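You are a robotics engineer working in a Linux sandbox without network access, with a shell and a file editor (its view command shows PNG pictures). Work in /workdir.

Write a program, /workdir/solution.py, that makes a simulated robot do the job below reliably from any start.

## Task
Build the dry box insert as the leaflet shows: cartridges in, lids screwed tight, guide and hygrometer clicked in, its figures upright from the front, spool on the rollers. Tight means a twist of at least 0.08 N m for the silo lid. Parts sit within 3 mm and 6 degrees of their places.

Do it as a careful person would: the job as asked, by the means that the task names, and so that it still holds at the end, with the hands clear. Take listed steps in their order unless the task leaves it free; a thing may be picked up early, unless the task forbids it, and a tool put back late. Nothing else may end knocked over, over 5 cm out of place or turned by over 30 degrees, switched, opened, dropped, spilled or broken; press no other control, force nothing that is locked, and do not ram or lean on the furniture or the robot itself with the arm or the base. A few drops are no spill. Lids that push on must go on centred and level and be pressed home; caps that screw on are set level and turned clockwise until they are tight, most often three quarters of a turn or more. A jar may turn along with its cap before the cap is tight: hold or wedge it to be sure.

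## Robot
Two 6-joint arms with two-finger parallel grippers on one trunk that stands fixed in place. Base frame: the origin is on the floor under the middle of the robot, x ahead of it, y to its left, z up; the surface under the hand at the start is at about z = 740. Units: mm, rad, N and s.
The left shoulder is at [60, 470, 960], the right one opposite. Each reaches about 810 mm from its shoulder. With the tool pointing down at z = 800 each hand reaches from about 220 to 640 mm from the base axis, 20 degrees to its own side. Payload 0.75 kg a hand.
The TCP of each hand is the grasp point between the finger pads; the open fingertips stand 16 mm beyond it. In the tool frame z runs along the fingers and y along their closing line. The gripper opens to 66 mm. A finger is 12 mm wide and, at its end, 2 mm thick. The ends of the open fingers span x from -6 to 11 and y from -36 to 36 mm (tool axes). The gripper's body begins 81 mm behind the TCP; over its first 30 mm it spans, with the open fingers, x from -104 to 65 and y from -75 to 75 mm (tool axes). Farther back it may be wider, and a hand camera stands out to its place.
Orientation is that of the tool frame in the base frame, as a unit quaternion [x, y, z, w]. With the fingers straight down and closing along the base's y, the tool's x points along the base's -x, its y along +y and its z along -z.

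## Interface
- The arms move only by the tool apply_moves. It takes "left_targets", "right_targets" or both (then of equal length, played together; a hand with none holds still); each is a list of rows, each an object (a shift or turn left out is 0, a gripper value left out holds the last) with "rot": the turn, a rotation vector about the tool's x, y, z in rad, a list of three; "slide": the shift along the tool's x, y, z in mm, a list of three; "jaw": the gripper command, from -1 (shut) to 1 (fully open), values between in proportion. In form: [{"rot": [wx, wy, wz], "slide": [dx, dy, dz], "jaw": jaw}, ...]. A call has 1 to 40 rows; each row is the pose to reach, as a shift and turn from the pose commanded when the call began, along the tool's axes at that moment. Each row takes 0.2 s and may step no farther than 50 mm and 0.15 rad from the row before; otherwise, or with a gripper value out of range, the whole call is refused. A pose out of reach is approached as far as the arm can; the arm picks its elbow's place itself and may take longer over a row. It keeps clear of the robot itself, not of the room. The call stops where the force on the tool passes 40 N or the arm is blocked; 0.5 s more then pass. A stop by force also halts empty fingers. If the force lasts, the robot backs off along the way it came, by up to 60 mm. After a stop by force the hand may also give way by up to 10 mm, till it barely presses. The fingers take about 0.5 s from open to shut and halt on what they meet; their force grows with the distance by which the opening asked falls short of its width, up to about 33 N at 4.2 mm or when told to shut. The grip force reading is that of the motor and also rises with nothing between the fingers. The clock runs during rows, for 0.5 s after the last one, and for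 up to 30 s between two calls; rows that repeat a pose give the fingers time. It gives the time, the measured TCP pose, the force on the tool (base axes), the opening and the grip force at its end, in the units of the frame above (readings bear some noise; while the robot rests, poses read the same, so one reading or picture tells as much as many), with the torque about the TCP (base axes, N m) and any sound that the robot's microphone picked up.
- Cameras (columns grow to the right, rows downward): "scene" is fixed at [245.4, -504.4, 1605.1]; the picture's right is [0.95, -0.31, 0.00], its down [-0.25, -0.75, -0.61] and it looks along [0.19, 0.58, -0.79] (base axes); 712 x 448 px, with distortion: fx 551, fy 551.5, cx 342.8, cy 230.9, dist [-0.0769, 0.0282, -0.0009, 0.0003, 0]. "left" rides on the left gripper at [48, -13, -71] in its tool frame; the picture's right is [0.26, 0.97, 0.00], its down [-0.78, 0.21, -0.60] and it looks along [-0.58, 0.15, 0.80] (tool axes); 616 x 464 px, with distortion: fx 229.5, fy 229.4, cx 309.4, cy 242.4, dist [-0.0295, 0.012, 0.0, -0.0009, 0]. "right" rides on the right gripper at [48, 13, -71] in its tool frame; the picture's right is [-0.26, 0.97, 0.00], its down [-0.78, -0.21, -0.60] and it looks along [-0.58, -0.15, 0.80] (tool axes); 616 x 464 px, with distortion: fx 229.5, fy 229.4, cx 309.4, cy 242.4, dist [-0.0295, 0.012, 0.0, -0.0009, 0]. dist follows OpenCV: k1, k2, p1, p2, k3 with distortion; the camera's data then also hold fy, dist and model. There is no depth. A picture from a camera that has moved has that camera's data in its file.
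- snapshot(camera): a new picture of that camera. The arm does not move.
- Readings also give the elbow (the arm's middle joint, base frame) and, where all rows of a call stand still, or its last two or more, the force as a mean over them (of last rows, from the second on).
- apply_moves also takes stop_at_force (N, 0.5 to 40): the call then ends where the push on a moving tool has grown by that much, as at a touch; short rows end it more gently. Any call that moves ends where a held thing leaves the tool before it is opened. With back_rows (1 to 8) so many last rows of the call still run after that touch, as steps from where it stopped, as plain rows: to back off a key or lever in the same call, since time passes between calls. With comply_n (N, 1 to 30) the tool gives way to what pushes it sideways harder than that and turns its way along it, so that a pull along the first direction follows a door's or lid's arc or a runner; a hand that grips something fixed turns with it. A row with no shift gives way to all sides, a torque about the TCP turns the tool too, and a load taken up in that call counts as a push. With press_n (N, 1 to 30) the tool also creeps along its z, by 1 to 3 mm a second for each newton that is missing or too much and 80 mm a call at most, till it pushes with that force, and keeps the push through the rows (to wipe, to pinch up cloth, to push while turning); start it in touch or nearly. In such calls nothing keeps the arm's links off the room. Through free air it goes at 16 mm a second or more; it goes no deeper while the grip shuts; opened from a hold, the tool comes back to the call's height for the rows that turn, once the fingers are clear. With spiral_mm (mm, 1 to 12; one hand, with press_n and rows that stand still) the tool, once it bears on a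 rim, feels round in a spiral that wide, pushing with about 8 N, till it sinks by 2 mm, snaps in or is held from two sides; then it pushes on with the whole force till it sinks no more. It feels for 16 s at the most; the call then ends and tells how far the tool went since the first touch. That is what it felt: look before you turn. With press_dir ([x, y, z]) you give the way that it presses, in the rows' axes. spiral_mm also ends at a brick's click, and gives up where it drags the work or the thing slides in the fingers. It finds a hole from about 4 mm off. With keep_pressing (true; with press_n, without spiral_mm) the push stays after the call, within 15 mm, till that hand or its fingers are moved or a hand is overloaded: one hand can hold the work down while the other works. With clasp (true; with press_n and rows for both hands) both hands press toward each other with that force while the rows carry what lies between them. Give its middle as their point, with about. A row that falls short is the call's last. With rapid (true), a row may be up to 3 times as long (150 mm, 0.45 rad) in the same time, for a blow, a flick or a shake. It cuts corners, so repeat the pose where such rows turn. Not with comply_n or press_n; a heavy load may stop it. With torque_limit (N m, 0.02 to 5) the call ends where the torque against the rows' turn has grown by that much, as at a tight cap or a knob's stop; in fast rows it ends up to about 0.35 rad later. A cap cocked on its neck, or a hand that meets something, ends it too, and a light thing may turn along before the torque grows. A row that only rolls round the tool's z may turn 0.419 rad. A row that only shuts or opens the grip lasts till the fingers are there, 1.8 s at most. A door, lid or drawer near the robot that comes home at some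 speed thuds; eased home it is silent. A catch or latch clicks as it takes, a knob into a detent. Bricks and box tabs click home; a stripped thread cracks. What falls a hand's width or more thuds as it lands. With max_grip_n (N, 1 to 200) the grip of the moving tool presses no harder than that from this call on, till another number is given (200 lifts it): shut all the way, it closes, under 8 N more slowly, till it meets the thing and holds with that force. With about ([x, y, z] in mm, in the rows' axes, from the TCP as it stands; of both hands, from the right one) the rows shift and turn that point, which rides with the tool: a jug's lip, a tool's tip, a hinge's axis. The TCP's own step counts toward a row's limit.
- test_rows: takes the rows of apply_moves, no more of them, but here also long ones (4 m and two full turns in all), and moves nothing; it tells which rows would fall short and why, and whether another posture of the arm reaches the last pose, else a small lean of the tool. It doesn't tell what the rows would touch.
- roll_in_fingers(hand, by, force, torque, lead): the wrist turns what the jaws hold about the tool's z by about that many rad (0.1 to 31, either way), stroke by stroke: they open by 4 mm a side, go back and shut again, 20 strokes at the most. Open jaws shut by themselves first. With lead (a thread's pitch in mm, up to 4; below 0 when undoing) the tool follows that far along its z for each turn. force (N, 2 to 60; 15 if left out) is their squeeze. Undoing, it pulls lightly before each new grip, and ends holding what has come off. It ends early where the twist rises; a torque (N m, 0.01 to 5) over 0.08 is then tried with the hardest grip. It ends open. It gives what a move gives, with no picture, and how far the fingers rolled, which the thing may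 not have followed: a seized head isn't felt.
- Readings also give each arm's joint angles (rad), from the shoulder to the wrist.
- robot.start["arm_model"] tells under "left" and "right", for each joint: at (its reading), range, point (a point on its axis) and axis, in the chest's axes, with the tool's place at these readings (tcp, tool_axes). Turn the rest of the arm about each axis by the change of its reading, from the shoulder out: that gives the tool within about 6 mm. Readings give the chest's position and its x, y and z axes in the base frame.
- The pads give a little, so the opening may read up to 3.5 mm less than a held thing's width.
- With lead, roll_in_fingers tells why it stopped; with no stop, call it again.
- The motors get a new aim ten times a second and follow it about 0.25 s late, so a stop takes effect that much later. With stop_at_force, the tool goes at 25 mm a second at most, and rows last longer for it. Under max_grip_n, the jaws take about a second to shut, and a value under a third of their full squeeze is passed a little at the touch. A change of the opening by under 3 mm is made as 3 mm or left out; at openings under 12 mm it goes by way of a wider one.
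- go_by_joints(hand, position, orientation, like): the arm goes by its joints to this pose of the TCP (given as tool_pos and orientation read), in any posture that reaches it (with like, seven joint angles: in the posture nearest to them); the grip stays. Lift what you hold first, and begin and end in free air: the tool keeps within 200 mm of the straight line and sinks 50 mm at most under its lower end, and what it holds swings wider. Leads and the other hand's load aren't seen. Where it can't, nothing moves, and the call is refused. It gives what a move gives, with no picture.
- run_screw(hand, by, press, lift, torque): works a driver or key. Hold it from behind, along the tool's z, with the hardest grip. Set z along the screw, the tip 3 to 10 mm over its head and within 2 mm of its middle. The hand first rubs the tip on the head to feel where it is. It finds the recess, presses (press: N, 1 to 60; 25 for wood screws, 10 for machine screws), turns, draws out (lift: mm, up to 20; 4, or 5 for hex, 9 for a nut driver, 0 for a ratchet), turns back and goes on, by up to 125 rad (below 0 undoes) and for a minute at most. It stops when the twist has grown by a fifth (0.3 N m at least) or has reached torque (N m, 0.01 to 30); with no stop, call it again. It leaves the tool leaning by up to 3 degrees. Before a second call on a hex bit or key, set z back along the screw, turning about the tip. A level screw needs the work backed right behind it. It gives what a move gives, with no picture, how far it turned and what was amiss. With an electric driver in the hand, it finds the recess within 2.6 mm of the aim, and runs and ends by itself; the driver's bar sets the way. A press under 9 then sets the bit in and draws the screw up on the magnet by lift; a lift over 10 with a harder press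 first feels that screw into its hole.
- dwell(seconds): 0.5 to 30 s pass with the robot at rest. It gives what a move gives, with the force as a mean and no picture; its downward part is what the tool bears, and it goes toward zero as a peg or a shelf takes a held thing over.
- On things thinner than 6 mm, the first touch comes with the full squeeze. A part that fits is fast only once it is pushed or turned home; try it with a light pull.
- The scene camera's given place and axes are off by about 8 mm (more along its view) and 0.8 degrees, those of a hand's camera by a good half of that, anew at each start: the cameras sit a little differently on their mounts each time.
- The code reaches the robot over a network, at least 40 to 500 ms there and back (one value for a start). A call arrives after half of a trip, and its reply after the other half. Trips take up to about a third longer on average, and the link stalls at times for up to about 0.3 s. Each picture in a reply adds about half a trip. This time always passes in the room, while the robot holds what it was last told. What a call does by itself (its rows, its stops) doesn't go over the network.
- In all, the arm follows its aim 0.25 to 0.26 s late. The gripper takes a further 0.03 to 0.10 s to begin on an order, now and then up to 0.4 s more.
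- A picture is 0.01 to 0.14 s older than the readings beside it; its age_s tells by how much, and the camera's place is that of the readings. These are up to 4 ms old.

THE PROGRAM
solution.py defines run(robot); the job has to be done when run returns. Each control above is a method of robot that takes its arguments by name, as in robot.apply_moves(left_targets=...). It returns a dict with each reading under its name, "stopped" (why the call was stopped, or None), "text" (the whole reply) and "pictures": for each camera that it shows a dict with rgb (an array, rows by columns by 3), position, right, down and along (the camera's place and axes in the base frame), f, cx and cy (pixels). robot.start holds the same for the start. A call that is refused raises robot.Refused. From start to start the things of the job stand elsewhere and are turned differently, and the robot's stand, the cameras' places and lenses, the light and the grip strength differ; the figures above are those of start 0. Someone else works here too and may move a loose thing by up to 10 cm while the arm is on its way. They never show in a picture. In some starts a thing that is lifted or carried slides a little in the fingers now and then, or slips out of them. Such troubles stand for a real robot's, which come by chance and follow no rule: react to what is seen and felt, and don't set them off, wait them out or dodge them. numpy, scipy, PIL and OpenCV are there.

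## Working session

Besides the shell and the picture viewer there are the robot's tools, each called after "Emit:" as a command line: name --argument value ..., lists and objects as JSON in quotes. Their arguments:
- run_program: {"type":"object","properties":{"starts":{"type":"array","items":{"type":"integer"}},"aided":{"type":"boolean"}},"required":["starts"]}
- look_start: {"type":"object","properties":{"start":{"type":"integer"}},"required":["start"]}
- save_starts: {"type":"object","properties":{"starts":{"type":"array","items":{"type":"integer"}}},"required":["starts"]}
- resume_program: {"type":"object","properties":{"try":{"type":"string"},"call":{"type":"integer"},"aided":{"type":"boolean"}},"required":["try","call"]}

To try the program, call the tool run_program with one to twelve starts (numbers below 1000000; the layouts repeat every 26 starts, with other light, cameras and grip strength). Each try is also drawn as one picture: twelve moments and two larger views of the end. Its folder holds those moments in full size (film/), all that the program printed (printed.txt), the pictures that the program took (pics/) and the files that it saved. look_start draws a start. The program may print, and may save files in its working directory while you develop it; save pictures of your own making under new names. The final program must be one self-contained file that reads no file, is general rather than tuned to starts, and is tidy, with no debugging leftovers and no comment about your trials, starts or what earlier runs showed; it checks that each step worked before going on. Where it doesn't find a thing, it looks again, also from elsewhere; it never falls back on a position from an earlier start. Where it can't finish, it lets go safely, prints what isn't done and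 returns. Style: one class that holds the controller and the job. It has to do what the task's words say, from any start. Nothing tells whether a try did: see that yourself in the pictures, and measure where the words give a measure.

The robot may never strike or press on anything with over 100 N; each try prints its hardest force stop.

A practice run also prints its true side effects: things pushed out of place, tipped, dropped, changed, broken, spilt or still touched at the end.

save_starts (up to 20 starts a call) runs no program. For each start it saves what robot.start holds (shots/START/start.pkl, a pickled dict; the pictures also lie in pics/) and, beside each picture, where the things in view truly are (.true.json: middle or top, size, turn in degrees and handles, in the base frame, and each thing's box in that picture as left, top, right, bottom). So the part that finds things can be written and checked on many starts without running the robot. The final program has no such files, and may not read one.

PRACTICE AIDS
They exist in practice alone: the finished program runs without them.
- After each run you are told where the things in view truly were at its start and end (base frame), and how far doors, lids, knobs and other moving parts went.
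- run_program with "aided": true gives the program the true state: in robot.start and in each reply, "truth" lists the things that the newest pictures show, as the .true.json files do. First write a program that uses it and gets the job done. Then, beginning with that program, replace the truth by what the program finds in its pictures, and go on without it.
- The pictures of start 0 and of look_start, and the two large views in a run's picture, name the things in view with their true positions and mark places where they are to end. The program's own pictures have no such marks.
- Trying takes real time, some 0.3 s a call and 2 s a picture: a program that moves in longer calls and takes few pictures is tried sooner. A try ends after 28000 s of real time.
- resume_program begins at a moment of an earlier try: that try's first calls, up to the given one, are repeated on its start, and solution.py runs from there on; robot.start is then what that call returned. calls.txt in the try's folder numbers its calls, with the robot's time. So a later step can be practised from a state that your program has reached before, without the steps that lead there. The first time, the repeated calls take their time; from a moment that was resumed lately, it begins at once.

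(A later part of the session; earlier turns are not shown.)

```bash
cd /workdir && sed -n 961,1440p solution.py
```

```text
        span = max(marks[-1] / 40, np.hypot(yaw, np.linalg.norm(tilt)) / 0.13) / speed
        shares = np.sin(np.linspace(0, np.pi / 2, int(span + 1.5 * np.sqrt(span)) + 2)[1:]) ** 2
        return [pose([np.interp(share * marks[-1], marks, points[:, k]) for k in range(3)],
                     rot(EZ * yaw * share) @ rot(tilt * share) @ start[:3, :3]) for share in shares]

    def move(self, hand, target, corners=(), speed=1.0, **options):
        return self.follow(hand, self.route(hand, target, corners, speed), **options)

    def swing(self, hand, target):
        """Goes to a pose by the joints, as is needed where the wrist has to bend the other way."""
        arm = self.arms[hand]
        arm.way = np.zeros(6)
        goal = self.joints(hand, target) - self.lag(arm, target)
        legs = np.linspace(arm.joints, goal, int(2 * np.abs(goal - arm.joints).max()) + 2)[1:-1]
        for joints in [*legs[np.abs(legs[:, 4]) > 0.25], goal]:
            tool = forward(arm, joints)[0]
            self.note(self.robot.go_by_joints(
                hand=hand, position=tool[:3, 3].tolist(), like=np.insert(joints, 2, 0).tolist(),
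                orientation=Rotation.from_matrix(tool[:3, :3]).as_quat().tolist()))
            arm.aim, arm.strain, arm.lost = joints, np.zeros(6), False

    def grip(self, hand, opening, **options):
        arm = self.arms[hand]
        arm.jaw = float(np.clip(opening / 33 - 1, -1, 1))
        self.send(hand, [arm.aim], **options)
        return arm.opening

    # ------------------------------------------------------------ seeing

    def look(self, hand):
        arm = self.arms[hand]
        view = make_view(self.robot.snapshot(camera=hand)["pictures"][hand])
        view.update(hand=hand, joints=arm.joints, cover=[(fingers_shape(arm.opening)[1], inverse(arm.mount), 1.5)])
        # The step at the tool stands for flex that changes as the arm moves.
        keep = np.ones(33)
        keep[arm.slot][9:] = np.exp(-np.linalg.norm(arm.joints - arm.looked) / 1.5)
        fresh = np.zeros(33)
        fresh[arm.slot] = ARM_DOUBT ** 2
        self.state *= keep
        self.spread = self.spread * np.outer(keep, keep) + np.diag(fresh * (1 - keep ** 2))
        arm.looked = arm.joints
        return view

    def camera(self, view, state=None):
        arm = self.arms[view["hand"]]
        return true_tool(arm, view["joints"], (self.state if state is None else state)[arm.slot]) @ arm.mount

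    def chassis(self, state=None):
        x, y, yaw = (self.state if state is None else state)[30:]
        return flat(x, y, TABLE, yaw)

    def put_chassis(self, place, shift, turn):
        self.state[30:] = *place[:2, 3], heading(place[:3, 0])
        self.spread[30:] = self.spread[:, 30:] = 0
        self.spread[30:, 30:] = np.diag([shift, shift, turn]) ** 2
        self.place_seated()

    def place_seated(self):
        for thing in self.having("seated"):
            thing.place = self.chassis() @ thing.seat

    def having(self, state, kind=None):
        return [one for one in self.things if one.state == state and kind in (None, one.kind)]

    def forget(self, thing):
        self.things = [one for one in self.things if one is not thing]

    def find_mount(self, hand):
        """Finds where the camera sits on the hand from the open fingers in its picture."""
        arm = self.arms[hand]
        view = dict(self.look(hand), cover=[])
        form, given = fingers_shape(arm.opening)[0], inverse(arm.mount)
        fits = []
        for shift in [(0, 0, 0), *(5 * np.eye(3)), *(-5 * np.eye(3))]:
            start = slide_shape(view, form, given @ pose(shift), 30)[0]
            fits.append(fit_shape(view, form, start, [4, 4, 4, 0.008, 0.008, 0.008],
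                                  reaches=(16, 12, 8, 6, 4, 3, 2, 2), prior=given))
        best = max(fits, key=lambda fit: fit["count"])
        if best["share"] > 0.7:
            arm.mount = inverse(best["place"])
        return best["share"] > 0.7

    def cover(self, view, but=None):
        """The things that may hide something in a picture."""
        arm, back = self.arms[view["hand"]], inverse(self.camera(view))
        places = [(one, inverse(arm.mount) @ arm.held if one is arm.load else back @ one.place)
                  for one in self.things if one is not but and (one.state != "held" or one is arm.load)]
        return [(self.forms[one.kind], place, 1.0) for one, place in places]

    def see_chassis(self, view, start=None):
        """Fits the chassis near where it is believed to be and learns from it. Tells whether it was there."""
        def shown(state):
            return inverse(self.camera(view, state)) @ self.chassis(state)

        form, prior, cover = self.forms["chassis"], shown(self.state), self.cover(view, self.body)
        steps = np.diag(np.sqrt(np.diag(self.spread))) / 100
        rates = np.array([gap(prior, shown(self.state + step)) / step.sum() for step in steps]).T
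        doubt = rates @ self.spread @ rates.T + np.diag([0.15, 0.15, 0.2, 0.0015, 0.0015, 0.0007]) ** 2
        fit = fit_shape(view, form, prior if start is None else start, doubt, cover, (4, 3, 2, 2), prior)
        if fit["share"] < 0.7:
            start = slide_shape(view, form, prior, 30, cover)[0]
            other = fit_shape(view, form, start, doubt, cover, (12, 8, 8, 6, 4, 3, 2, 2), prior)
            fit = max(fit, other, key=lambda one: one["count"])
        step = gap(prior, fit["place"])
        if fit["share"] < 0.42 or fit["count"] < 30 or step @ np.linalg.solve(doubt, step) > 80:
            return False
        gain = self.spread @ rates.T @ np.linalg.inv(doubt)
        self.state = self.state + gain @ step
        self.state = self.state + gain @ gap(shown(self.state), fit["place"])
        left = np.linalg.inv(np.linalg.inv(doubt) + fit["info"] / 2)
        self.spread = self.spread - gain @ (doubt - left) @ gain.T
        self.place_seated()
        return True

    def on_chassis(self, place, margin=5):
        return plate_gaps(*(inverse(self.chassis()) @ place)[:2, 3]) < margin

    def form(self, kind, whole):
        """A kind's shape, with or without what its holder hides."""
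        return self.forms.get("whole " * bool(whole) + kind, self.forms[kind])

    def see(self, view, thing, shift=6.0, turn=0.1, play=None, share=0.5):
        """Fits a thing near where it is believed to be. Tells whether it was there."""
        camera, form = self.camera(view), self.form(thing.kind, toppled(thing.kind, thing.place))
        prior, cover = inverse(camera) @ thing.place, self.cover(view, thing)
        height, tilt = play or ((6, 0.05) if self.on_chassis(thing.place) else KINDS[thing.kind].play)
        doubt = doubt_at(thing.place, shift, height, max(tilt, 0.3 * leaning(thing.place)), turn)
        fit = fit_shape(view, form, prior, doubt, cover, (5, 4, 3, 2, 2))
        if fit["share"] < 0.8:
            start = slide_shape(view, form, prior, int(np.clip(3 * shift * view["f"] / prior[2, 3], 6, 40)), cover)[0]
            fit = max(fit, fit_shape(view, form, start, doubt, cover, (8, 6, 4, 3, 2, 2), prior),
                      key=lambda one: one["count"])
        if fit["share"] < share or fit["count"] < 18:
            return False
        thing.place = camera @ (figures_up(view, fit["place"]) if thing.kind == "hygrometer" else fit["place"])
        return True

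    def see_load(self, view):
        """Fits the held thing, which may have slid or swung, in its own hand's picture. Tells whether it was there."""
        arm = self.arms[view["hand"]]
        prior = inverse(arm.mount) @ arm.held
        axes = np.kron(np.eye(2), arm.held[:3, :3])
        doubt = axes.T @ np.diag([2, 0.4, 2, 0.01, 0.04, 0.02]) ** 2 @ axes
        form = self.form(arm.load.kind, True)
        down, wide = -self.camera(view)[2, :3], (20, 16, 12, 8, 6, 4, 3, 2, 2)
        fit = fit_shape(view, form, prior, doubt, (), (5, 4, 3, 2, 2))
        for slide, swing in ((0, 0), (8, 0), (16, 0), (24, 0), (4, -0.35), (4, 0.35), (13, -0.35), (13, 0.35)):
            if swing and fit["share"] > 0.7:
                break
            start = pose(slide * down) @ inverse(arm.mount) @ pose(axes=rot(swing * EY)) @ arm.held
            other = fit_shape(view, form, start, 6 * doubt, (), wide)
            if other["count"] > fit["count"] and (not slide or other["share"] > fit["share"] + 0.08):
                fit = other
        if fit["share"] < 0.5 or fit["count"] < 25:
            return False
        # Blur makes a near thing look a little larger, and so nearer, than it is.
        arm.held = arm.mount @ pose(1.007 * fit["place"][:3, 3], fit["place"][:3, :3])
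        return True

    # ------------------------------------------------------------ finding

    def find_chassis(self, view):
        """Fits the chassis wherever it shows in a picture. Tells whether it does."""
        if self.see_chassis(view):
            return True
        back, fits = inverse(self.camera(view)), []
        for guess in chassis_guesses(view, self.camera(view)):
            cover = [(self.forms[one.kind], back @ guess @ one.seat, 1.0) for one in self.having("seated")[1:]]
            start = slide_shape(view, self.forms["chassis"], back @ guess, 12, cover)[0]
            fits.append(fit_shape(view, self.forms["chassis"], start, [30, 30, 20, 0.07, 0.07, 0.1], cover,
                                  (12, 10, 8, 8, 6, 6, 4, 3, 2, 2)))
        fit = max(fits, key=lambda one: one["count"], default={"share": 0})
        if fit["share"] < 0.5 or fit["count"] < 150:
            return False
        if self.see_chassis(view, fit["place"]):
            return True
        self.put_chassis(self.camera(view) @ fit["place"], 30, 0.2)
        return self.see_chassis(view, fit["place"])

    def look_at(self, hand, point, distance, turn=0, pitch=20):
        """A picture of a point on the table, or from where the hand is if it can't get to see that point."""
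        self.use(hand)
        tool = self.viewpoint(hand, np.array([*point[:2], TABLE + 20]), distance, turn, pitch)
        if tool is not None:
            self.travel(hand, tool)
        return self.look(hand)

    def seek_chassis(self, hand):
        side = 1 if hand == "left" else -1
        for point in (self.state[30:32], (470, 0), (400, 150), (400, -150), (580, 0)):
            for turn in (20, -20):
                if self.find_chassis(self.look_at(hand, point, 390, side * turn)):
                    return
        raise RuntimeError("the chassis is not to be seen")

    def check_chassis(self, hand):
        """Looks at the chassis from where the hand is, or else from elsewhere; the hand then comes back
        unless the chassis has moved. Tells whether the hand is where it was."""
        view, tool, believed = self.look(hand), self.tool(hand), self.chassis()
        if self.arms[hand].load:
            self.see_load(view)
        if self.find_chassis(view):
            return True
        self.seek_chassis(hand)
        if apart(believed, self.chassis()) > 4:
            return False
        self.travel(hand, tool)
        return True

    def chances(self, kind):
        """The ways in which a free part may stand, the likeliest first: each as the poses to try, the height at
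        which its colour shows, and how far its height and tilt may differ. One that is missed may have fallen."""
        spec, height = KINDS[kind], PAINTS[kind][2]
        upright = [flat(0, 0, spec.perch, yaw) @ spec.stance for yaw in np.arange(spec.turns) * np.pi / spec.turns]
        chances = [(upright, height, spec.play[0] + 1, max(spec.play[1], 0.02))]
        if self.setbacks and len(self.having("loose", kind)) < self.wanted(kind):
            if kind in TOPPLED:
                chances.append(([flat(0, 0, 0, yaw) @ one for yaw in ALL_ROUND for one in TOPPLED[kind]], 12, 4, 0.1))
            chances.append(([pivot(height * EZ, 0.25 * level(yaw)) @ one for yaw in ALL_ROUND[::4] for one in upright],
                            height, 6, 0.1))
        return chances

    def spot(self, view, kind):
        """The places of the things of a kind that stand free in a picture."""
        camera, places = self.camera(view), []
        back, eye = inverse(camera), camera[:3, 3]
        cover = [(self.forms[one.kind], back @ one.place, 1.0) for one in self.things
                 if one.state == "seated" or one.state == "loose" and one.kind != kind]
        for x, y in patches(view, camera, kind):
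            ray = np.array([x, y, TABLE + PAINTS[kind][2]]) - eye
            reach = int(np.clip(1.3 * PAINTS[kind][3] * view["f"] / np.linalg.norm(eye - (x, y, TABLE)), 6, 40))
            for fallen, (stances, height, rise, tilt) in enumerate(self.chances(kind)):
                form = self.form(kind, fallen)
                foot = pose(eye + ray * (TABLE + height - eye[2]) / ray[2] - height * EZ)
                starts = [(*slide_shape(view, form, back @ foot @ one, reach + 6 * fallen, cover), foot @ one)
                          for one in stances]
                fits = []
                for start, _, trial in sorted(starts, key=lambda one: -one[1])[:8 if fallen else 3]:
                    prior = pose((*(camera @ start)[:2, 3], trial[2, 3]), trial[:3, :3])
                    doubt = doubt_at(prior, 15, rise, tilt, 0.3)
                    fits.append(fit_shape(view, form, start, doubt, cover, (5, 4, 3, 3, 2, 2), back @ prior))
                fit = max(fits, key=lambda one: one["count"])
                if fit["share"] > 0.62 and fit["count"] > 35 and share_shown(view, form, fit["place"], cover) > 0.6:
                    place = camera @ (figures_up(view, fit["place"]) if kind == "hygrometer" else fit["place"])
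                    # Only a mishap brings a free part onto the chassis, whose bare ring looks like the hygrometer.
                    if self.setbacks or not self.on_chassis(place):
                        places.append(place if kind == "roller" or fallen else standing(kind, place))
                    break
        return places

    def survey(self, view):
        """Brings the list of loose things up to date with a picture."""
        back = inverse(self.camera(view))
        for kind in reversed(KINDS):
            if not self.wanted(kind):
                continue
            form, seen = self.forms[kind], []
            for place in self.spot(view, kind):
                same = [one for one in self.things for twin in twins(kind, place)
                        if one.kind == kind and beside(one.place, twin) < 25]
                if not same:
                    same = [SimpleNamespace(kind=kind, state="loose")]
                    self.things += same
                if same[0].state == "loose":
                    same[0].place = place
                    seen.append(same[0])
            for one in self.having("loose", kind):
                if (all(one is not other for other in seen) and np.linalg.norm((back @ one.place)[:3, 3]) < 400
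                        and share_shown(view, form, back @ one.place, self.cover(view, one)) > 0.9
                        and not self.see(view, one, 10)):
                    self.forget(one)
        self.see_rest(view)

    def see_rest(self, view):
        """Fits the rest of the rollers and the guide, so that the fingers can keep clear of it."""
        for rest in self.having("idle"):
            return self.see(view, rest, play=(1.5, 0.006))
        for guide in self.having("loose", "guide"):
            for yaw in heading(guide.place[:3, 0]) + np.array([0, np.pi]):
                place = flat(*guide.place[:2, 3], TABLE, yaw) @ pose(-REST_X * EX)
                rest = SimpleNamespace(kind="rest", state="idle", place=place)
                if self.see(view, rest, 6, 0.2, (1.5, 0.006), share=0.7):
                    self.things.append(rest)
                    return True
        return False

    def see_neighbours(self, view, thing):
        self.see_rest(view)
        for other in self.having("loose"):
            if other is not thing and beside(other.place, thing.place) < 100:
                self.see(view, other, 4)

    def wanted(self, kind):
        return sum(step[0] == kind for step in self.steps)

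    def search(self, hand, counts, first=()):
        """Looks round, first at the points given, until so many loose things of each kind are known."""
        lookouts = [(hand, point, 0) for point in first]
        for one in (hand, HANDS[hand == "left"]):
            side = 1 if one == "left" else -1
            lookouts += [(one, (x, y * side), turn) for turn in (0, -40 * side) for x, y in LOOKOUTS]
        for number, (one, point, turn) in enumerate(lookouts):
            if number >= len(first) and all(len(self.having("loose", kind)) >= count for kind, count in counts.items()):
                return
            self.survey(self.look_at(one, point, 330, turn))

    # ------------------------------------------------------------ keeping clear

    def room(self, points, skip=()):
        """How far the nearest of these points is from the table, the robot's stand and the things."""
        gaps = [points[:, 2].min() - TABLE + 6, np.maximum(points[:, 0] - 190, points[:, 2] - 845).min()]
        return min(gaps + [distance_to(self.forms[one.kind], carry(inverse(one.place), points)).min()
                           for one in self.things if one.state != "held" and all(one is not other for other in skip)])

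    def hand_and_load(self, hand):
        """Points on the outside of the gripper and of what it holds, in the tool's axes."""
        arm = self.arms[hand]
        points = hand_points(max(arm.opening, 33 * (arm.jaw + 1)))
        if arm.load:
            return np.vstack([points, carry(arm.held, self.forms[arm.load.kind]["edges"][::4, :3])])
        return points

    def effort(self, hand, tool, slack=0):
        """A cost for the arm's posture at a pose; infinite where it can't take it. Slack (mm) eases the margins."""
        arm = self.arms[hand]
        reach = np.linalg.norm(wrist_reach(arm, tool))
        if reach > REACH + slack:
            return np.inf
        joints = self.joints(hand, tool)
        margins = np.minimum(joints - arm.limits[0], arm.limits[1] - joints) + slack / 1000
        if (margins < JOINT_MARGINS).any() or abs(joints[4]) < 0.25:
            return np.inf
        return (max(reach - 560, 0) ** 2 / 200 + 0.5 * joints[5] ** 2 + 30 * max(0.55 - abs(joints[4]), 0)
                + joints[3] ** 2 + (joints[3] - arm.joints[3]) ** 2)

    def viewpoint(self, hand, point, distance, turn=0, pitch=20):
        """An easy tool pose from which the hand's camera sees a point from that far. It looks about
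        turn degrees to the left of the way from its shoulder, with the fingers tipped by about pitch."""
        arm, options = self.arms[hand], []
        outward = heading(point - arm.points[1])
        for left in range(-120, 121, 15):
            for tipped in range(0, 41, 10):
                for ahead in (0.2, 0.35, 0.5):
                    axes = pointing(outward + np.radians(left), np.radians(tipped))
                    tool = pose(point - axes @ (arm.mount[:3, 3] + distance * unit((-ahead, 0, 1))), axes)
                    cost = 0.1 * abs(left - turn) + 0.2 * abs(tipped - pitch) + 20 * ahead
                    options.append((cost + self.effort(hand, tool), tool))
        for cost, tool in sorted(options, key=lambda one: one[0]):
            if cost < np.inf and tool[0, 3] > 230 and self.room(carry(tool, hand_points(66))) > 20:
                return tool
        return None

    def travel(self, hand, target):
        """Takes the hand and its load to a pose, rising as far as the things on the way ask."""
        arm = self.arms[hand]
        if arm.lost:
            self.swing(hand, self.tool(hand))
        if arm.joints[4] * self.joints(hand, target)[4] < 0:
            self.move(hand, pose((*self.tool(hand)[:2, 3], max(self.tool(hand)[2, 3], 980)), self.tool(hand)[:3, :3]))
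            self.swing(hand, pose((*target[:2, 3], max(target[2, 3], 1000)), target[:3, :3]))
        start, points = self.tool(hand), self.hand_and_load(hand)
        enough = min(14, *(self.room(carry(end, points)) - 2 for end in (start, target)))
        for rise in (None, 0, 15, 30, 50, 75, 100, 140):
            top = max(start[2, 3], target[2, 3]) + (rise or 0)
            corners = [] if rise is None else [(*end[:2, 3], top) for end in (start, target)]
            if self.room(np.vstack([carry(tool, points) for tool in self.route(hand, target, corners, 0.5)])) > enough:
                break
        # A load goes slowly: should it slip out, it doesn't roll far.
        return self.move(hand, target, corners, 0.35 if arm.load else 1.0)

    def park(self, hand):
        side = 1 if hand == "left" else -1
        place = pose((300, 520 * side, 980), pointing(0.3 * side))
        if np.linalg.norm(self.tool(hand)[:3, 3] - place[:3, 3]) > 50:
            self.travel(hand, place)

    def use(self, hand):
        """Gets the other hand out of the way."""
        self.park(HANDS[hand == "left"])

    # ------------------------------------------------------------ standing the chassis within reach

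    def discs(self, skip=None):
        """What stands on the table beside the chassis, each as x, y and radius."""
        loose = [one for one in self.having("loose") if one is not skip]
        return self.holders + [(*one.place[:2, 3], KINDS[one.kind].radius) for one in loose]

    def seat_tools(self, kind, seat):
        """Tool poses in the chassis' axes from which a step can be done, each with a cost."""
        for spool in self.having("loose", "spool") if kind == "spool" else ():
            options = self.open_grasps("left", spool)
            if options:
                return [(tool, cost - options[0][0]) for cost, grasp in options
                        for tool in landings(kind, inverse(grasp) @ spool.place, seat)]
        return grasps(kind, seat)[:None if KINDS[kind].hand == "left" else 1]

    def spare(self, kind, seat, places):
        """How much reach is left for a step, with the chassis at each of these places."""
        arm = self.arms[KINDS[kind].hand]
        return np.max([spare_reach(arm, places @ tool) - 3 * cost for tool, cost in self.seat_tools(kind, seat)], 0)

    def plan_way(self):
        """The way to a stand at which the next step can be done, and as many after it as may be."""
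        discs = self.discs()

        def toll(stands):
            places = stand_poses(stands)
            spare = np.max([spare_reach(arm, places @ pose((x, 0, 30), DOWN))
                            for arm in self.arms.values() for x in (-SILO_X, SILO_X)], 0)
            return 1 + np.maximum(25 - chassis_gaps(stands, discs), 0) ** 2 / 30 + np.maximum(-spare, 0) / 20

        def price(stands):
            places = stand_poses(stands)
            spare = np.array([self.spare(kind, seat, places) for kind, seat in self.steps])
            doable = np.cumprod(spare > 2, 0)
            return (1e5 * (1 - doable[0]) + 1500 * (1 - doable[-1]) + 300 * (1 - doable).sum(0)
                    + (doable * np.maximum(22 - spare, 0) ** 2).sum(0) / 3
                    + 5 * np.maximum(22 - chassis_gaps(stands, discs), 0) ** 2)

        return cheapest_way(self.state[30:], toll, price)

    def choose_handle(self, way):
        """The hand and the grip (on a bare silo, the socket or a roller's pocket) that get farthest along a way."""
        seated = self.having("seated")
        taken = [(one.kind, one.seat[0, 3]) for one in seated]
        grips = [(*grasp, 37) for x in (-SILO_X, SILO_X) if ("lid", x) not in taken
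                 for grasp in grasps_from_above((x, 0, 36), ALL_ROUND)]
        if ("guide", SOCKET_X) not in taken:
            grips += [(tool, cost + 3, 27) for tool, cost in grasps_from_above((SOCKET_X, 0, 15), (0, np.pi))]
        grips += [(tool, cost + 6, 32) for x in (-POCKET_X, POCKET_X) for y in (-36, 36)
                  for tool, cost in grasps_from_above((x, y, 22), (np.pi / 2, -np.pi / 2))]
        places, options = stand_poses(way), []
        for hand, arm in self.arms.items():
            for grip, cost, width in grips:
                count = np.argmin(np.r_[spare_reach(arm, places @ grip) > 0, False])
                options.append((cost + 0.02 * grip[:2, 3] @ -grip[:2, 0], count, hand, grip, width))
        best, choice = -np.inf, None
        for cost, count, hand, grip, width in sorted(options, key=lambda one: one[0] - 10 * one[1]):
            if count < 2 or 10 * count - cost < best:
                break
            points, tools, efforts = hand_points(width + 20), places @ grip, []
            if self.room(carry(tools[0], points), [self.body]) < 2:
                continue
            for before, tool in zip([tools[0], *tools], tools[:count]):
                effort = self.effort(hand, tool)
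                if (effort == np.inf or np.abs(self.joints(hand, tool) - self.joints(hand, before)).max() > 1
                        or self.room(carry(tool, points), seated) < 6):
                    break
                efforts.append(effort)
            if len(efforts) > 1 and 10 * len(efforts) - cost - max(efforts) > best:
                best, choice = 10 * len(efforts) - cost - max(efforts), (hand, grip, width, places[:len(efforts)])
        return choice

    def drag(self, hand, grip, width, places):
        """Slides the chassis over the table through these places."""
        self.use(hand)
        self.travel(hand, self.chassis() @ grip @ pose((0, 0, -90)))
        self.grip(hand, width + 20)
        for back in (35, 0):
            believed = self.chassis()
            if not self.check_chassis(hand) or np.linalg.norm(((self.chassis() - believed) @ grip)[:3, 3]) > 20:
                return
            self.move(hand, self.chassis() @ grip @ pose((0, 0, -back)), speed=0.6)
        if abs(self.grip(hand, 0) - width) < 5:
            hold = inverse(self.chassis()) @ self.tool(hand)
            halves = [a @ nudge(gap(a, b) * share) for a, b in zip(places, places[1:]) for share in (0.5, 1)]
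            self.follow(hand, [pose(EZ) @ place @ grip for place in halves], free=False)
            self.put_chassis(self.tool(hand) @ inverse(hold), 4, 0.04)
        self.grip(hand, width + 20)
        self.move(hand, self.tool(hand) @ pose((0, 0, -90)))
        self.check_chassis(hand)

    def stand_chassis(self):
        for _ in range(6):
            way = self.plan_way()
            choice = self.choose_handle(way) if len(way) > 1 else None
            if choice is None:
                break
            self.drag(*choice)
        self.stood = self.chassis()
```

```bash
cd /workdir && sed -n 1441,1913p solution.py
```

```text
    # ------------------------------------------------------------ taking and setting down

    def choose_landing(self, hand, thing, held, goals, slack=0):
        """The cost and the pose of the easiest tool pose that brings a held thing to one of these goals."""
        spec = KINDS[thing.kind]
        options, points = [(np.inf, None)], hand_points(spec.width + 10)
        for tool in [tool for goal in goals for tool in landings(thing.kind, held, goal)]:
            cost = self.effort(hand, tool, slack) + 0.03 * (self.chassis() - tool)[:3, 3] @ tool[:3, 0]
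            if cost < min(one[0] for one in options):
                room = self.room(carry(tool, points) + spec.unfast * EZ, [thing])
                options.append((cost + 0.3 * max(6 - room, 0) ** 2 if room > -2 else np.inf, tool))
        return min(options, key=lambda one: one[0])

    def open_grasps(self, hand, thing):
        """The grasps on a thing that the hand can get to, each with a cost, the cheapest first."""
        options, points = [], hand_points(KINDS[thing.kind].wide)
        for tool, cost in grasps(thing.kind, thing.place):
            cost += self.effort(hand, tool)
            if cost < np.inf and self.effort(hand, tool @ pose((0, 0, -60)), 15) < np.inf:
                swept = np.vstack([carry(tool, points - back * EZ) for back in (0, 15, 40)])
                room = self.room(swept, [thing])
                if room > 0:
                    options.append((cost + 0.15 * max(12 - room, 0) ** 2, tool))
        return sorted(options, key=lambda one: one[0])

    def choose_grasp(self, hand, thing, goal=None):
        """The cost and the pose of the easiest grasp on a thing; with a goal, of one in which it can be taken there."""
        best = np.inf, None
        if goal is not None and toppled(thing.kind, thing.place):
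            return best
        for cost, tool in self.open_grasps(hand, thing):
            if cost - 5 >= best[0] or goal is not None and thing.kind == "lid" and tool[2, 2] > -0.999:
                continue
            if goal is not None:
                cost += self.choose_landing(hand, thing, inverse(tool) @ thing.place, [goal])[0]
            if cost < best[0]:
                best = cost, tool
        return best

    def over(self, hand, kind, held, goal):
        """The tool pose nearest to the present one at which a part, held like this, is at its goal."""
        return align(kind, self.tool(hand) @ held, goal) @ inverse(held)

    def pick(self, hand, thing, grasp):
        """Looks again on the way to a grasp, grips and lifts. Tells whether the thing came along."""
        spec, held = KINDS[thing.kind], inverse(grasp) @ thing.place
        points = hand_points(spec.wide)
        enough = min(self.room(carry(grasp, points), [thing]) - 1.5, 4)
        self.use(hand)
        # The guide is first looked at from one side: few of its edges show from straight above.
        self.travel(hand, grasp @ pose((25 * (thing.kind == "guide"), 0, -85)))
        self.grip(hand, spec.wide)
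        for back in (40, 0):
            view = self.look(hand)
            if not self.see(view, thing):
                return self.lose(hand, thing)
            self.see_neighbours(view, thing)
            planned, grasp = grasp, self.over(hand, thing.kind, held, thing.place)
            if apart(planned, grasp) > 20 or self.room(carry(grasp, points), [thing]) < enough:
                return False
            self.move(hand, grasp @ pose((0, 0, -back)), speed=0.6)
        self.see(self.look(hand), thing, 2.0, 0.03)
        if not self.grab(hand, thing):
            return self.lose(hand, thing)
        lifted = pose(30 * EZ) @ self.tool(hand)
        self.move(hand, lifted, speed=0.6, free=spec.weight < 1)
        if self.tool(hand)[2, 3] < lifted[2, 3] - 15:
            self.heave(hand)
        return True

    def grab(self, hand, thing):
        """Shuts the fingers on a thing, or backs off if they don't meet it. Tells whether they hold it."""
        arm, spec = self.arms[hand], KINDS[thing.kind]
        if abs(self.grip(hand, 0) - grip_width(thing.kind, inverse(self.tool(hand)) @ thing.place)) > 5:
            self.grip(hand, spec.wide)
            self.move(hand, self.tool(hand) @ pose((0, 0, -85)))
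            return False
        arm.load, arm.weight, thing.state = thing, spec.weight, "held"
        arm.held = squared(thing.kind, inverse(self.tool(hand)) @ thing.place)
        return True

    def heave(self, hand):
        """For a load farther out than the shoulder can raise it: the wrist tips it out of its holder,
        and the arm swings it aside and draws it in over the table."""
        arm, start = self.arms[hand], self.tool(hand)
        shoulder, reach = arm.points[1], wrist_reach(arm, start)
        inward = -unit(reach * (1, 1, 0))
        tipped = pivot(shoulder + reach, 0.16 * unit(np.cross(start[:3, 2], EZ))) @ start
        drawn_in = carry(pose(80 * inward) @ start, self.hand_and_load(hand))
        aside = max((pivot(shoulder, EZ * angle) for angle in (-0.19, 0.19)),
                    key=lambda turn: min(self.room(carry(turn, drawn_in)), 5) - 0.01 * (turn @ start)[0, 3])
        for target in (tipped, aside @ tipped):
            self.move(hand, target, speed=0.4, free=False)
        for way in range(20, 160, 20):
            self.move(hand, aside @ pose(way * inward) @ tipped, speed=0.2, free=False)
            self.note(self.robot.dwell(seconds=2))
            if way > 50 and self.tool(hand)[2, 3] > tipped[2, 3] - 12:
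                return
        raise RuntimeError(f"the {arm.load.kind} doesn't rise")

    def lose(self, hand, thing):
        """A thing isn't where it was believed to be: looks for it, first round there."""
        self.forget(thing)
        self.search(hand, {thing.kind: self.wanted(thing.kind)}, [thing.place[:3, 3]])
        return False

    def take(self, kind, seat):
        """Gets a part of this kind into its hand, held so that it can go to its seat.
        One that lies on the chassis goes first; one that can't be gripped so is first stood where it can."""
        hand = KINDS[kind].hand
        for _ in range(8):
            self.search(hand, {kind: 1})
            strays = [one for one in self.having("loose", kind) if self.on_chassis(one.place)]
            for taker, goal in ((hand, self.chassis() @ seat), (hand, None), (HANDS[hand == "left"], None)):
                options = [(*self.choose_grasp(taker, one, goal), one) for one in strays or self.having("loose", kind)]
                _, grasp, thing = min(options, key=lambda one: one[0], default=(np.inf, None, None))
                if grasp is not None:
                    break
            else:
                # One that has come to lie against the chassis is free once that is slid away.
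                if not strays and any(self.on_chassis(one.place, 45) for one in self.having("loose", kind)):
                    self.stand_chassis()
                self.things = [one for one in self.things if one.kind != kind or one.state != "loose"]
                raise RuntimeError(f"no {kind} is to be had")
            if self.pick(taker, thing, grasp):
                if goal is not None:
                    return
                self.set_down(taker)
        raise RuntimeError(f"the {kind} doesn't come into the fingers")

    def let_go(self, hand):
        arm = self.arms[hand]
        thing = arm.load
        thing.place, thing.state = self.tool(hand) @ arm.held, "loose"
        arm.load, arm.weight = None, 0.0
        opening, away = (66, -self.tool(hand)[:3, 2]) if thing.kind == "spool" else (KINDS[thing.kind].width + 14, EZ)
        self.grip(hand, opening)
        self.move(hand, pose(70 * away) @ self.tool(hand), speed=0.7)
        return thing

    def free_spots(self, hand, thing):
        """Spots on the table, the best first, that this hand reaches and where a thing can be taken from above."""
        spots = np.mgrid[260:640:15.0, -600:600:15.0, TABLE:TABLE + 1].reshape(3, -1).T
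        gaps = np.min([np.hypot(*(spots[:, :2] - (x, y)).T) - radius for x, y, radius in self.discs(thing)]
                      + [plate_gaps(*carry(inverse(self.chassis()), spots)[:, :2].T)], 0) - KINDS[thing.kind].radius
        cost = np.linalg.norm(spots - thing.place[:3, 3], axis=1) + 10 * np.maximum(55 - gaps, 0)
        for one, reach in ((KINDS[thing.kind].hand, 565), (hand, 690)):
            cost += 30 * np.maximum(np.hypot(*(spots - self.arms[one].points[1])[:, :2].T) - reach, 0)
        return spots[np.argsort(cost)[:60]]

    def set_down(self, hand):
        arm = self.arms[hand]
        kind = arm.load.kind
        yaws = ALL_ROUND if KINDS[kind].turns > 1 else (0,)
        for spot in self.free_spots(hand, arm.load):
            goals = [flat(*spot, yaw) @ KINDS[kind].stance for yaw in yaws]
            tool = self.choose_landing(hand, arm.load, arm.held, goals)[1]
            if tool is not None:
                goal = flat(*spot, 0) @ pose((0, 0, KINDS[kind].stance[2, 3]), (tool @ arm.held)[:3, :3])
                self.travel(hand, pose(25 * EZ) @ tool)
                self.see_load(self.look(hand))
                self.move(hand, self.over(hand, kind, arm.held, pose(-EZ) @ goal), speed=0.5, push=5.0)
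                thing = self.let_go(hand)
                thing.place = pose(-KINDS[kind].perch * EZ) @ standing(kind, thing.place)
                return
        raise RuntimeError(f"there is no room to set the {kind} down")

    # ------------------------------------------------------------ putting the parts in

    def height(self, hand, seat):
        """How high the held thing is over its seat."""
        return (self.tool(hand) @ self.arms[hand].held - self.chassis() @ seat)[2, 3]

    def lower(self, hand, seat, height, **options):
        """Takes the held thing to a height over its seat, unless it has clicked in. Tells whether it got there."""
        arm = self.arms[hand]
        goal = pose(height * EZ) @ self.chassis() @ seat
        if not self.joined:
            self.move(hand, self.over(hand, arm.load.kind, arm.held, goal), speed=0.5, free=False, **options)
        return self.height(hand, seat) < height + 4.5

    def landing(self, hand, seat):
        arm = self.arms[hand]
        for slack in (0, 4, 8):
            tool = self.choose_landing(hand, arm.load, arm.held, [self.chassis() @ seat], slack)[1]
            if tool is not None:
                return tool
        raise RuntimeError(f"the {arm.load.kind} can't reach its seat as it is held")

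    def hover(self, hand, seat):
        """Brings the held thing just over the mouth of its seat, by sight."""
        arm = self.arms[hand]
        mouth = KINDS[arm.load.kind].mouth
        for _ in range(4):
            self.travel(hand, pose((mouth + 35) * EZ) @ self.landing(hand, seat))
            for height in (mouth + 8, None):
                if self.joined:
                    return
                if not self.check_chassis(hand):
                    break
                goal = self.over(hand, arm.load.kind, arm.held, self.chassis() @ seat)
                if np.linalg.norm(gap(goal, self.tool(hand))[3:]) > 0.15 or beside(goal, self.tool(hand)) > 20:
                    break
                if height is None:
                    return
                self.move(hand, pose(height * EZ) @ goal, speed=0.5)
        raise RuntimeError(f"the {arm.load.kind} can't be brought over its seat")

    def press(self, hand, force, **options):
        down = -self.tool(hand)[2, :3]
        self.send(hand, [self.arms[hand].aim] * 6, press_n=force, press_dir=down.tolist(), **options)

    def insert(self, hand, seat):
        """Puts the held thing into its seat and lets go of it."""
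        kind = self.arms[hand].load.kind
        spec = KINDS[kind]
        for _ in range(3):
            self.hover(hand, seat)
            if self.lower(hand, seat, spec.mouth - 7):
                self.lower(hand, seat, spec.unfast, push=3.0)
            if not self.joined and self.height(hand, seat) > spec.unfast + (1.7 if kind == "lid" else 4.5):
                self.press(hand, 8, spiral_mm=4)
            if self.joined or self.height(hand, seat) < spec.unfast + 4.5:
                if kind == "guide":
                    self.click(hand)
                self.let_go(hand)
                return
            self.lower(hand, seat, spec.mouth + 20)
            self.put_chassis(self.chassis(), 5, 0.04)
        raise RuntimeError(f"the {kind} doesn't go into its seat")

    def see_spool(self, hand, spool, seat=None):
        """Fits the spool and the chassis in one picture; with a seat, the spool is taken to rest at its height."""
        view = self.look(hand)
        state, spool.state = spool.state, "loose"
        seen = self.find_chassis(view)
        if seat is not None:
            spool.place = align("spool", spool.place, self.chassis() @ seat)
        seen = seen and self.see(view, spool, play=(4 if seat is None else 0.2, 0.03))
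        spool.state = state
        if not seen:
            raise RuntimeError("the spool and the chassis don't show together")

    def lay_spool(self, hand, seat):
        """Lays the spool on the middle of the rollers while the other hand's camera watches from the side."""
        arm, watcher = self.arms[hand], HANDS[hand == "left"]
        spool, aim, middle = arm.load, seat, carry(self.chassis(), (0, 0, 60))
        self.travel(hand, pose(30 * EZ) @ self.landing(hand, seat))
        self.see_load(self.look(hand))
        turn = wrap(2 * (self.state[32] + 2.5 - heading(middle - self.arms[watcher].points[1]))) / 2
        tool = self.viewpoint(watcher, middle, 290, np.degrees(turn))
        if tool is not None:
            self.travel(watcher, tool)
        for tries_left in (2, 1, 0):
            for height in (12, 4, 0.5):
                spool.place = self.tool(hand) @ arm.held
                self.see_spool(watcher, spool)
                arm.held = inverse(self.tool(hand)) @ spool.place
                self.lower(hand, aim, height)
            if tries_left and self.height(hand, seat) > 2.8:
                continue
            grasp = self.tool(hand)
            self.let_go(hand)
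            self.see_spool(watcher, spool, seat)
            aside = (inverse(self.chassis()) @ spool.place)[1, 3]
            if abs(aside) < 1.8 or not tries_left:
                return
            aim = pose(-np.sign(aside) * EY) @ seat
            for back in (40, 0):
                self.move(hand, grasp @ pose((0, 0, -back)), speed=0.5)
            if not self.grab(hand, spool):
                return

    def sits(self, hand, thing, seat, height):
        """Looks, from several sides if need be, whether a thing is in its seat and at most this high over it.
        If it isn't, it is known as loose where it was last seen."""
        share, allowed = (0.42, 0.1) if self.joined else (0.58, 0.05 if thing.kind == "hygrometer" else 0.07)
        self.put_chassis(self.chassis(), 6, 0.06)
        sighting = thing.place
        for turn in (None, 0, 50, -50, 20):
            middle = carry(self.chassis(), seat[:3, 3])
            view = self.look(hand) if turn is None else self.look_at(hand, middle, 260, turn, 30)
            thing.state, thing.seat = "seated", seat
            self.place_seated()
            if not self.find_chassis(view):
                self.seek_chassis(hand)
                continue
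            goal = pose(height / 2 * EZ) @ self.chassis() @ seat
            thing.state, thing.place = "loose", goal
            if self.see(view, thing, 3, 0.1, (3, 0.04), share):
                sighting, off = thing.place, (thing.place - goal)[:3, 3]
                askew = np.linalg.norm(gap(align(thing.kind, sighting, goal), sighting)[3:])
                if np.hypot(*off[:2]) < 4 and off[2] < height / 2 + 4 and askew < allowed:
                    thing.state = "seated"
                    self.place_seated()
                    return True
        thing.state, thing.place = "loose", sighting
        return False

    def take_back(self, hand, seat):
        """Lifts the step's part off the chassis where it lies askew, or looks for it if it is gone."""
        thing, self.part = self.part, None
        grasp = self.choose_grasp(hand, thing, self.chassis() @ seat)[1]
        if grasp is None:
            self.lose(hand, thing)
        elif self.pick(hand, thing, grasp):
            self.part = thing

    # ------------------------------------------------------------ making them fast

    def click(self, hand):
        """Presses harder and harder until something snaps in."""
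        for force in (14, 18, 22, 26, 30):
            if not self.joined:
                self.press(hand, force)

    def tamp(self, hand, thing):
        """Pushes a seated thing home with the tips of the shut fingers."""
        top = carry(thing.place, (0, 0, self.forms[thing.kind]["edges"][:, 2].max() + 3))
        options = [(cost + self.effort(hand, tool) + abs(gap(self.tool(hand), tool)[5]), tool)
                   for tool, cost in grasps_from_above(top, ALL_ROUND, (0, 10, 20), pad=np.array([3.5, 0, 16]))]
        tool = min(options, key=lambda one: one[0])[1]
        self.travel(hand, pose(40 * EZ) @ tool)
        self.grip(hand, 0)
        self.move(hand, tool, speed=0.5)
        self.click(hand)
        self.move(hand, pose(70 * EZ) @ self.tool(hand))
        self.grip(hand, 66)
        if not self.joined:
            raise RuntimeError(f"the {thing.kind} hasn't clicked in")

    def twist(self, hand):
        """The torque with which what the hand grips resists being turned clockwise."""
        arm = self.arms[hand]
        return -np.dot(self.reply[hand + "_wrist_torque"], forward(arm, arm.joints)[0][:3, 2])

    def wound_back(self, hand, point):
        """The tool pose that grips a lid at this point with a whole stroke of the wrist ahead."""
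        yaw = heading(point - self.arms[hand].points[1])
        roll = self.joints(hand, pose(point, pointing(yaw)))[5]
        return pose(point, pointing(yaw + roll + STROKE / 2)) @ pose(-LID_PAD)

    def tighten(self, hand):
        """Turns on in small steps, pressing the chassis to the table. Tells whether the lid is tight."""
        start, twists = self.tool(hand), []
        for angle in np.arange(0, 0.4, 0.02):
            self.follow(hand, [start @ flat(0, 0, 0, angle)], push=14.0, free=False)
            twists.append(self.twist(hand))
            if twists[-1] > 3 * TIGHT:
                break
            if len(twists) > 6 and np.mean(twists[-4:]) < 1.4 * TIGHT:
                return False
        return True

    def screw(self, hand, lid):
        """Turns a lid that lies on its silo clockwise, stroke by stroke, until it is tight.
        The hand bears down all the while, so that the table keeps the chassis from turning along."""
        arm, spec, turned, limit, stopped = self.arms[hand], KINDS["lid"], 0.0, 0.11, True
        for _ in range(8):
            if stopped:
                self.travel(hand, self.wound_back(hand, carry(lid.place, (0, 0, 70))))
                self.grip(hand, spec.wide)
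                if not self.check_chassis(hand):
                    continue
            height = GRIP_HEIGHTS["lid"] + max(spec.unfast - LEAD * turned, 0)
            start = self.wound_back(hand, carry(lid.place, height * EZ))
            self.move(hand, start, speed=0.8, free=False)
            if abs(self.grip(hand, 0) - spec.width) > 5:
                break
            self.joined, first = True, arm.joints[5]
            self.follow(hand, [start] * 2, push=9.0, free=False)
            stroke = [start @ flat(0, 0, LEAD * angle, angle) for angle in np.arange(0.06, STROKE, 0.06)]
            stopped = self.follow(hand, stroke, push=9.0, free=False, torque_limit=limit)
            tight = stopped and self.tighten(hand)
            turned += arm.joints[5] - first
            self.grip(hand, spec.width + 14)
            if stopped:
                self.move(hand, pose(70 * EZ) @ self.tool(hand), speed=0.7)
                limit = min(limit + 0.015, 0.15)
            if tight:
                return
        raise RuntimeError("the lid doesn't get tight")

    # ------------------------------------------------------------ the job

    def get_ready(self):
        """Learns the errors of both arms and their cameras from the chassis, and finds the parts."""
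        for hand, side in zip(HANDS, (1, -1)):
            self.use(hand)
            self.park(hand)
            self.grip(hand, 66)
            for turn in (0, 30, -30):
                if self.find_mount(hand):
                    break
                self.look_at(hand, (400, 480 * side), 330, turn, 0)
            self.seek_chassis(hand)
            for view in ((310, 0, 0), (300, -45, 20), (300, 45, 20), (320, 0, 40)):
                self.find_chassis(self.look_at(hand, self.state[30:32], *view))
            self.search(hand, {kind: self.wanted(kind) for kind, spec in KINDS.items() if spec.hand == hand},
                        [(x, y * side) for x, y in LOOKOUTS[:2]])
        self.holders = [(*one.place[:2, 3], 48) for one in self.having("loose") if KINDS[one.kind].perch]
        self.stand_chassis()

    def recover(self, keep=False):
        """Gets the hands clear and empty after a setback; with keep, the step's part stays in the fingers."""
        for hand, arm in self.arms.items():
            thing = arm.load
            if slipped(arm):
                thing.place, thing.state, arm.load, arm.weight = self.tool(hand) @ arm.held, "loose", None, 0.0
                # Right over its seat it may have fallen in.
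                if beside(thing.place, self.chassis() @ self.steps[0][1]) > 20:
                    self.part = None
            elif thing and thing is self.part and self.joined:
                self.let_go(hand)
                continue
            if not arm.load:
                self.grip(hand, max(arm.opening + 14, 40))
            self.move(hand, pose(max(900 - self.tool(hand)[2, 3], 0) * EZ) @ self.tool(hand), speed=0.6)
            if thing and not arm.load and thing is not self.part:
                self.lose(hand, thing)
            elif arm.load and not (keep and thing is self.part):
                self.part = None
                self.set_down(hand)

    def build(self, kind, seat):
        """One step of the leaflet. A step that is begun again goes on from where its part has got to."""
        spec = KINDS[kind]
        hand, arm = spec.hand, self.arms[spec.hand]
        if self.part is None:
            if self.spare(kind, seat, self.chassis()) < 0 or apart(self.stood, self.chassis()) > 35:
                self.stand_chassis()
            self.take(kind, seat)
            self.part, self.joined = arm.load, False
        if arm.load:
            (self.lay_spool if kind == "spool" else self.insert)(hand, seat)
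        if not self.sits("right" if kind == "spool" else hand, self.part, seat, spec.unfast):
            if not self.joined:
                self.take_back(hand, seat)
            raise RuntimeError(f"the {kind} isn't in its seat")
        if kind == "lid" or kind in ("hygrometer", "guide") and not self.joined:
            if self.spare(kind, seat, self.chassis()) < -5:
                self.stand_chassis()
            self.use(hand)
            (self.screw if kind == "lid" else self.tamp)(hand, self.part)
            if not self.sits(hand, self.part, seat, 0):
                raise RuntimeError(f"the {kind} isn't home")
        self.part = None

    def work(self):
        while self.steps and self.setbacks < 6:
            try:
                if self.setbacks:
                    self.recover(keep=self.setbacks % 2 == 1)
                if self.stood is None:
                    self.get_ready()
                self.build(*self.steps[0])
                self.steps, self.setbacks = self.steps[1:], 0
            except (RuntimeError, ValueError, self.robot.Refused) as trouble:
                print(f"Setback: {trouble}.")
                self.setbacks += 1
        try:
            if self.setbacks:
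                self.recover()
            for hand in HANDS:
                self.park(hand)
        except (RuntimeError, ValueError, self.robot.Refused) as trouble:
            print(f"The hands are not clear: {trouble}.")
        print("Not done: " + ", ".join(kind for kind, _ in self.steps) + "." if self.steps else "The insert is built.")


def run(robot):
    Builder(robot).work()
```

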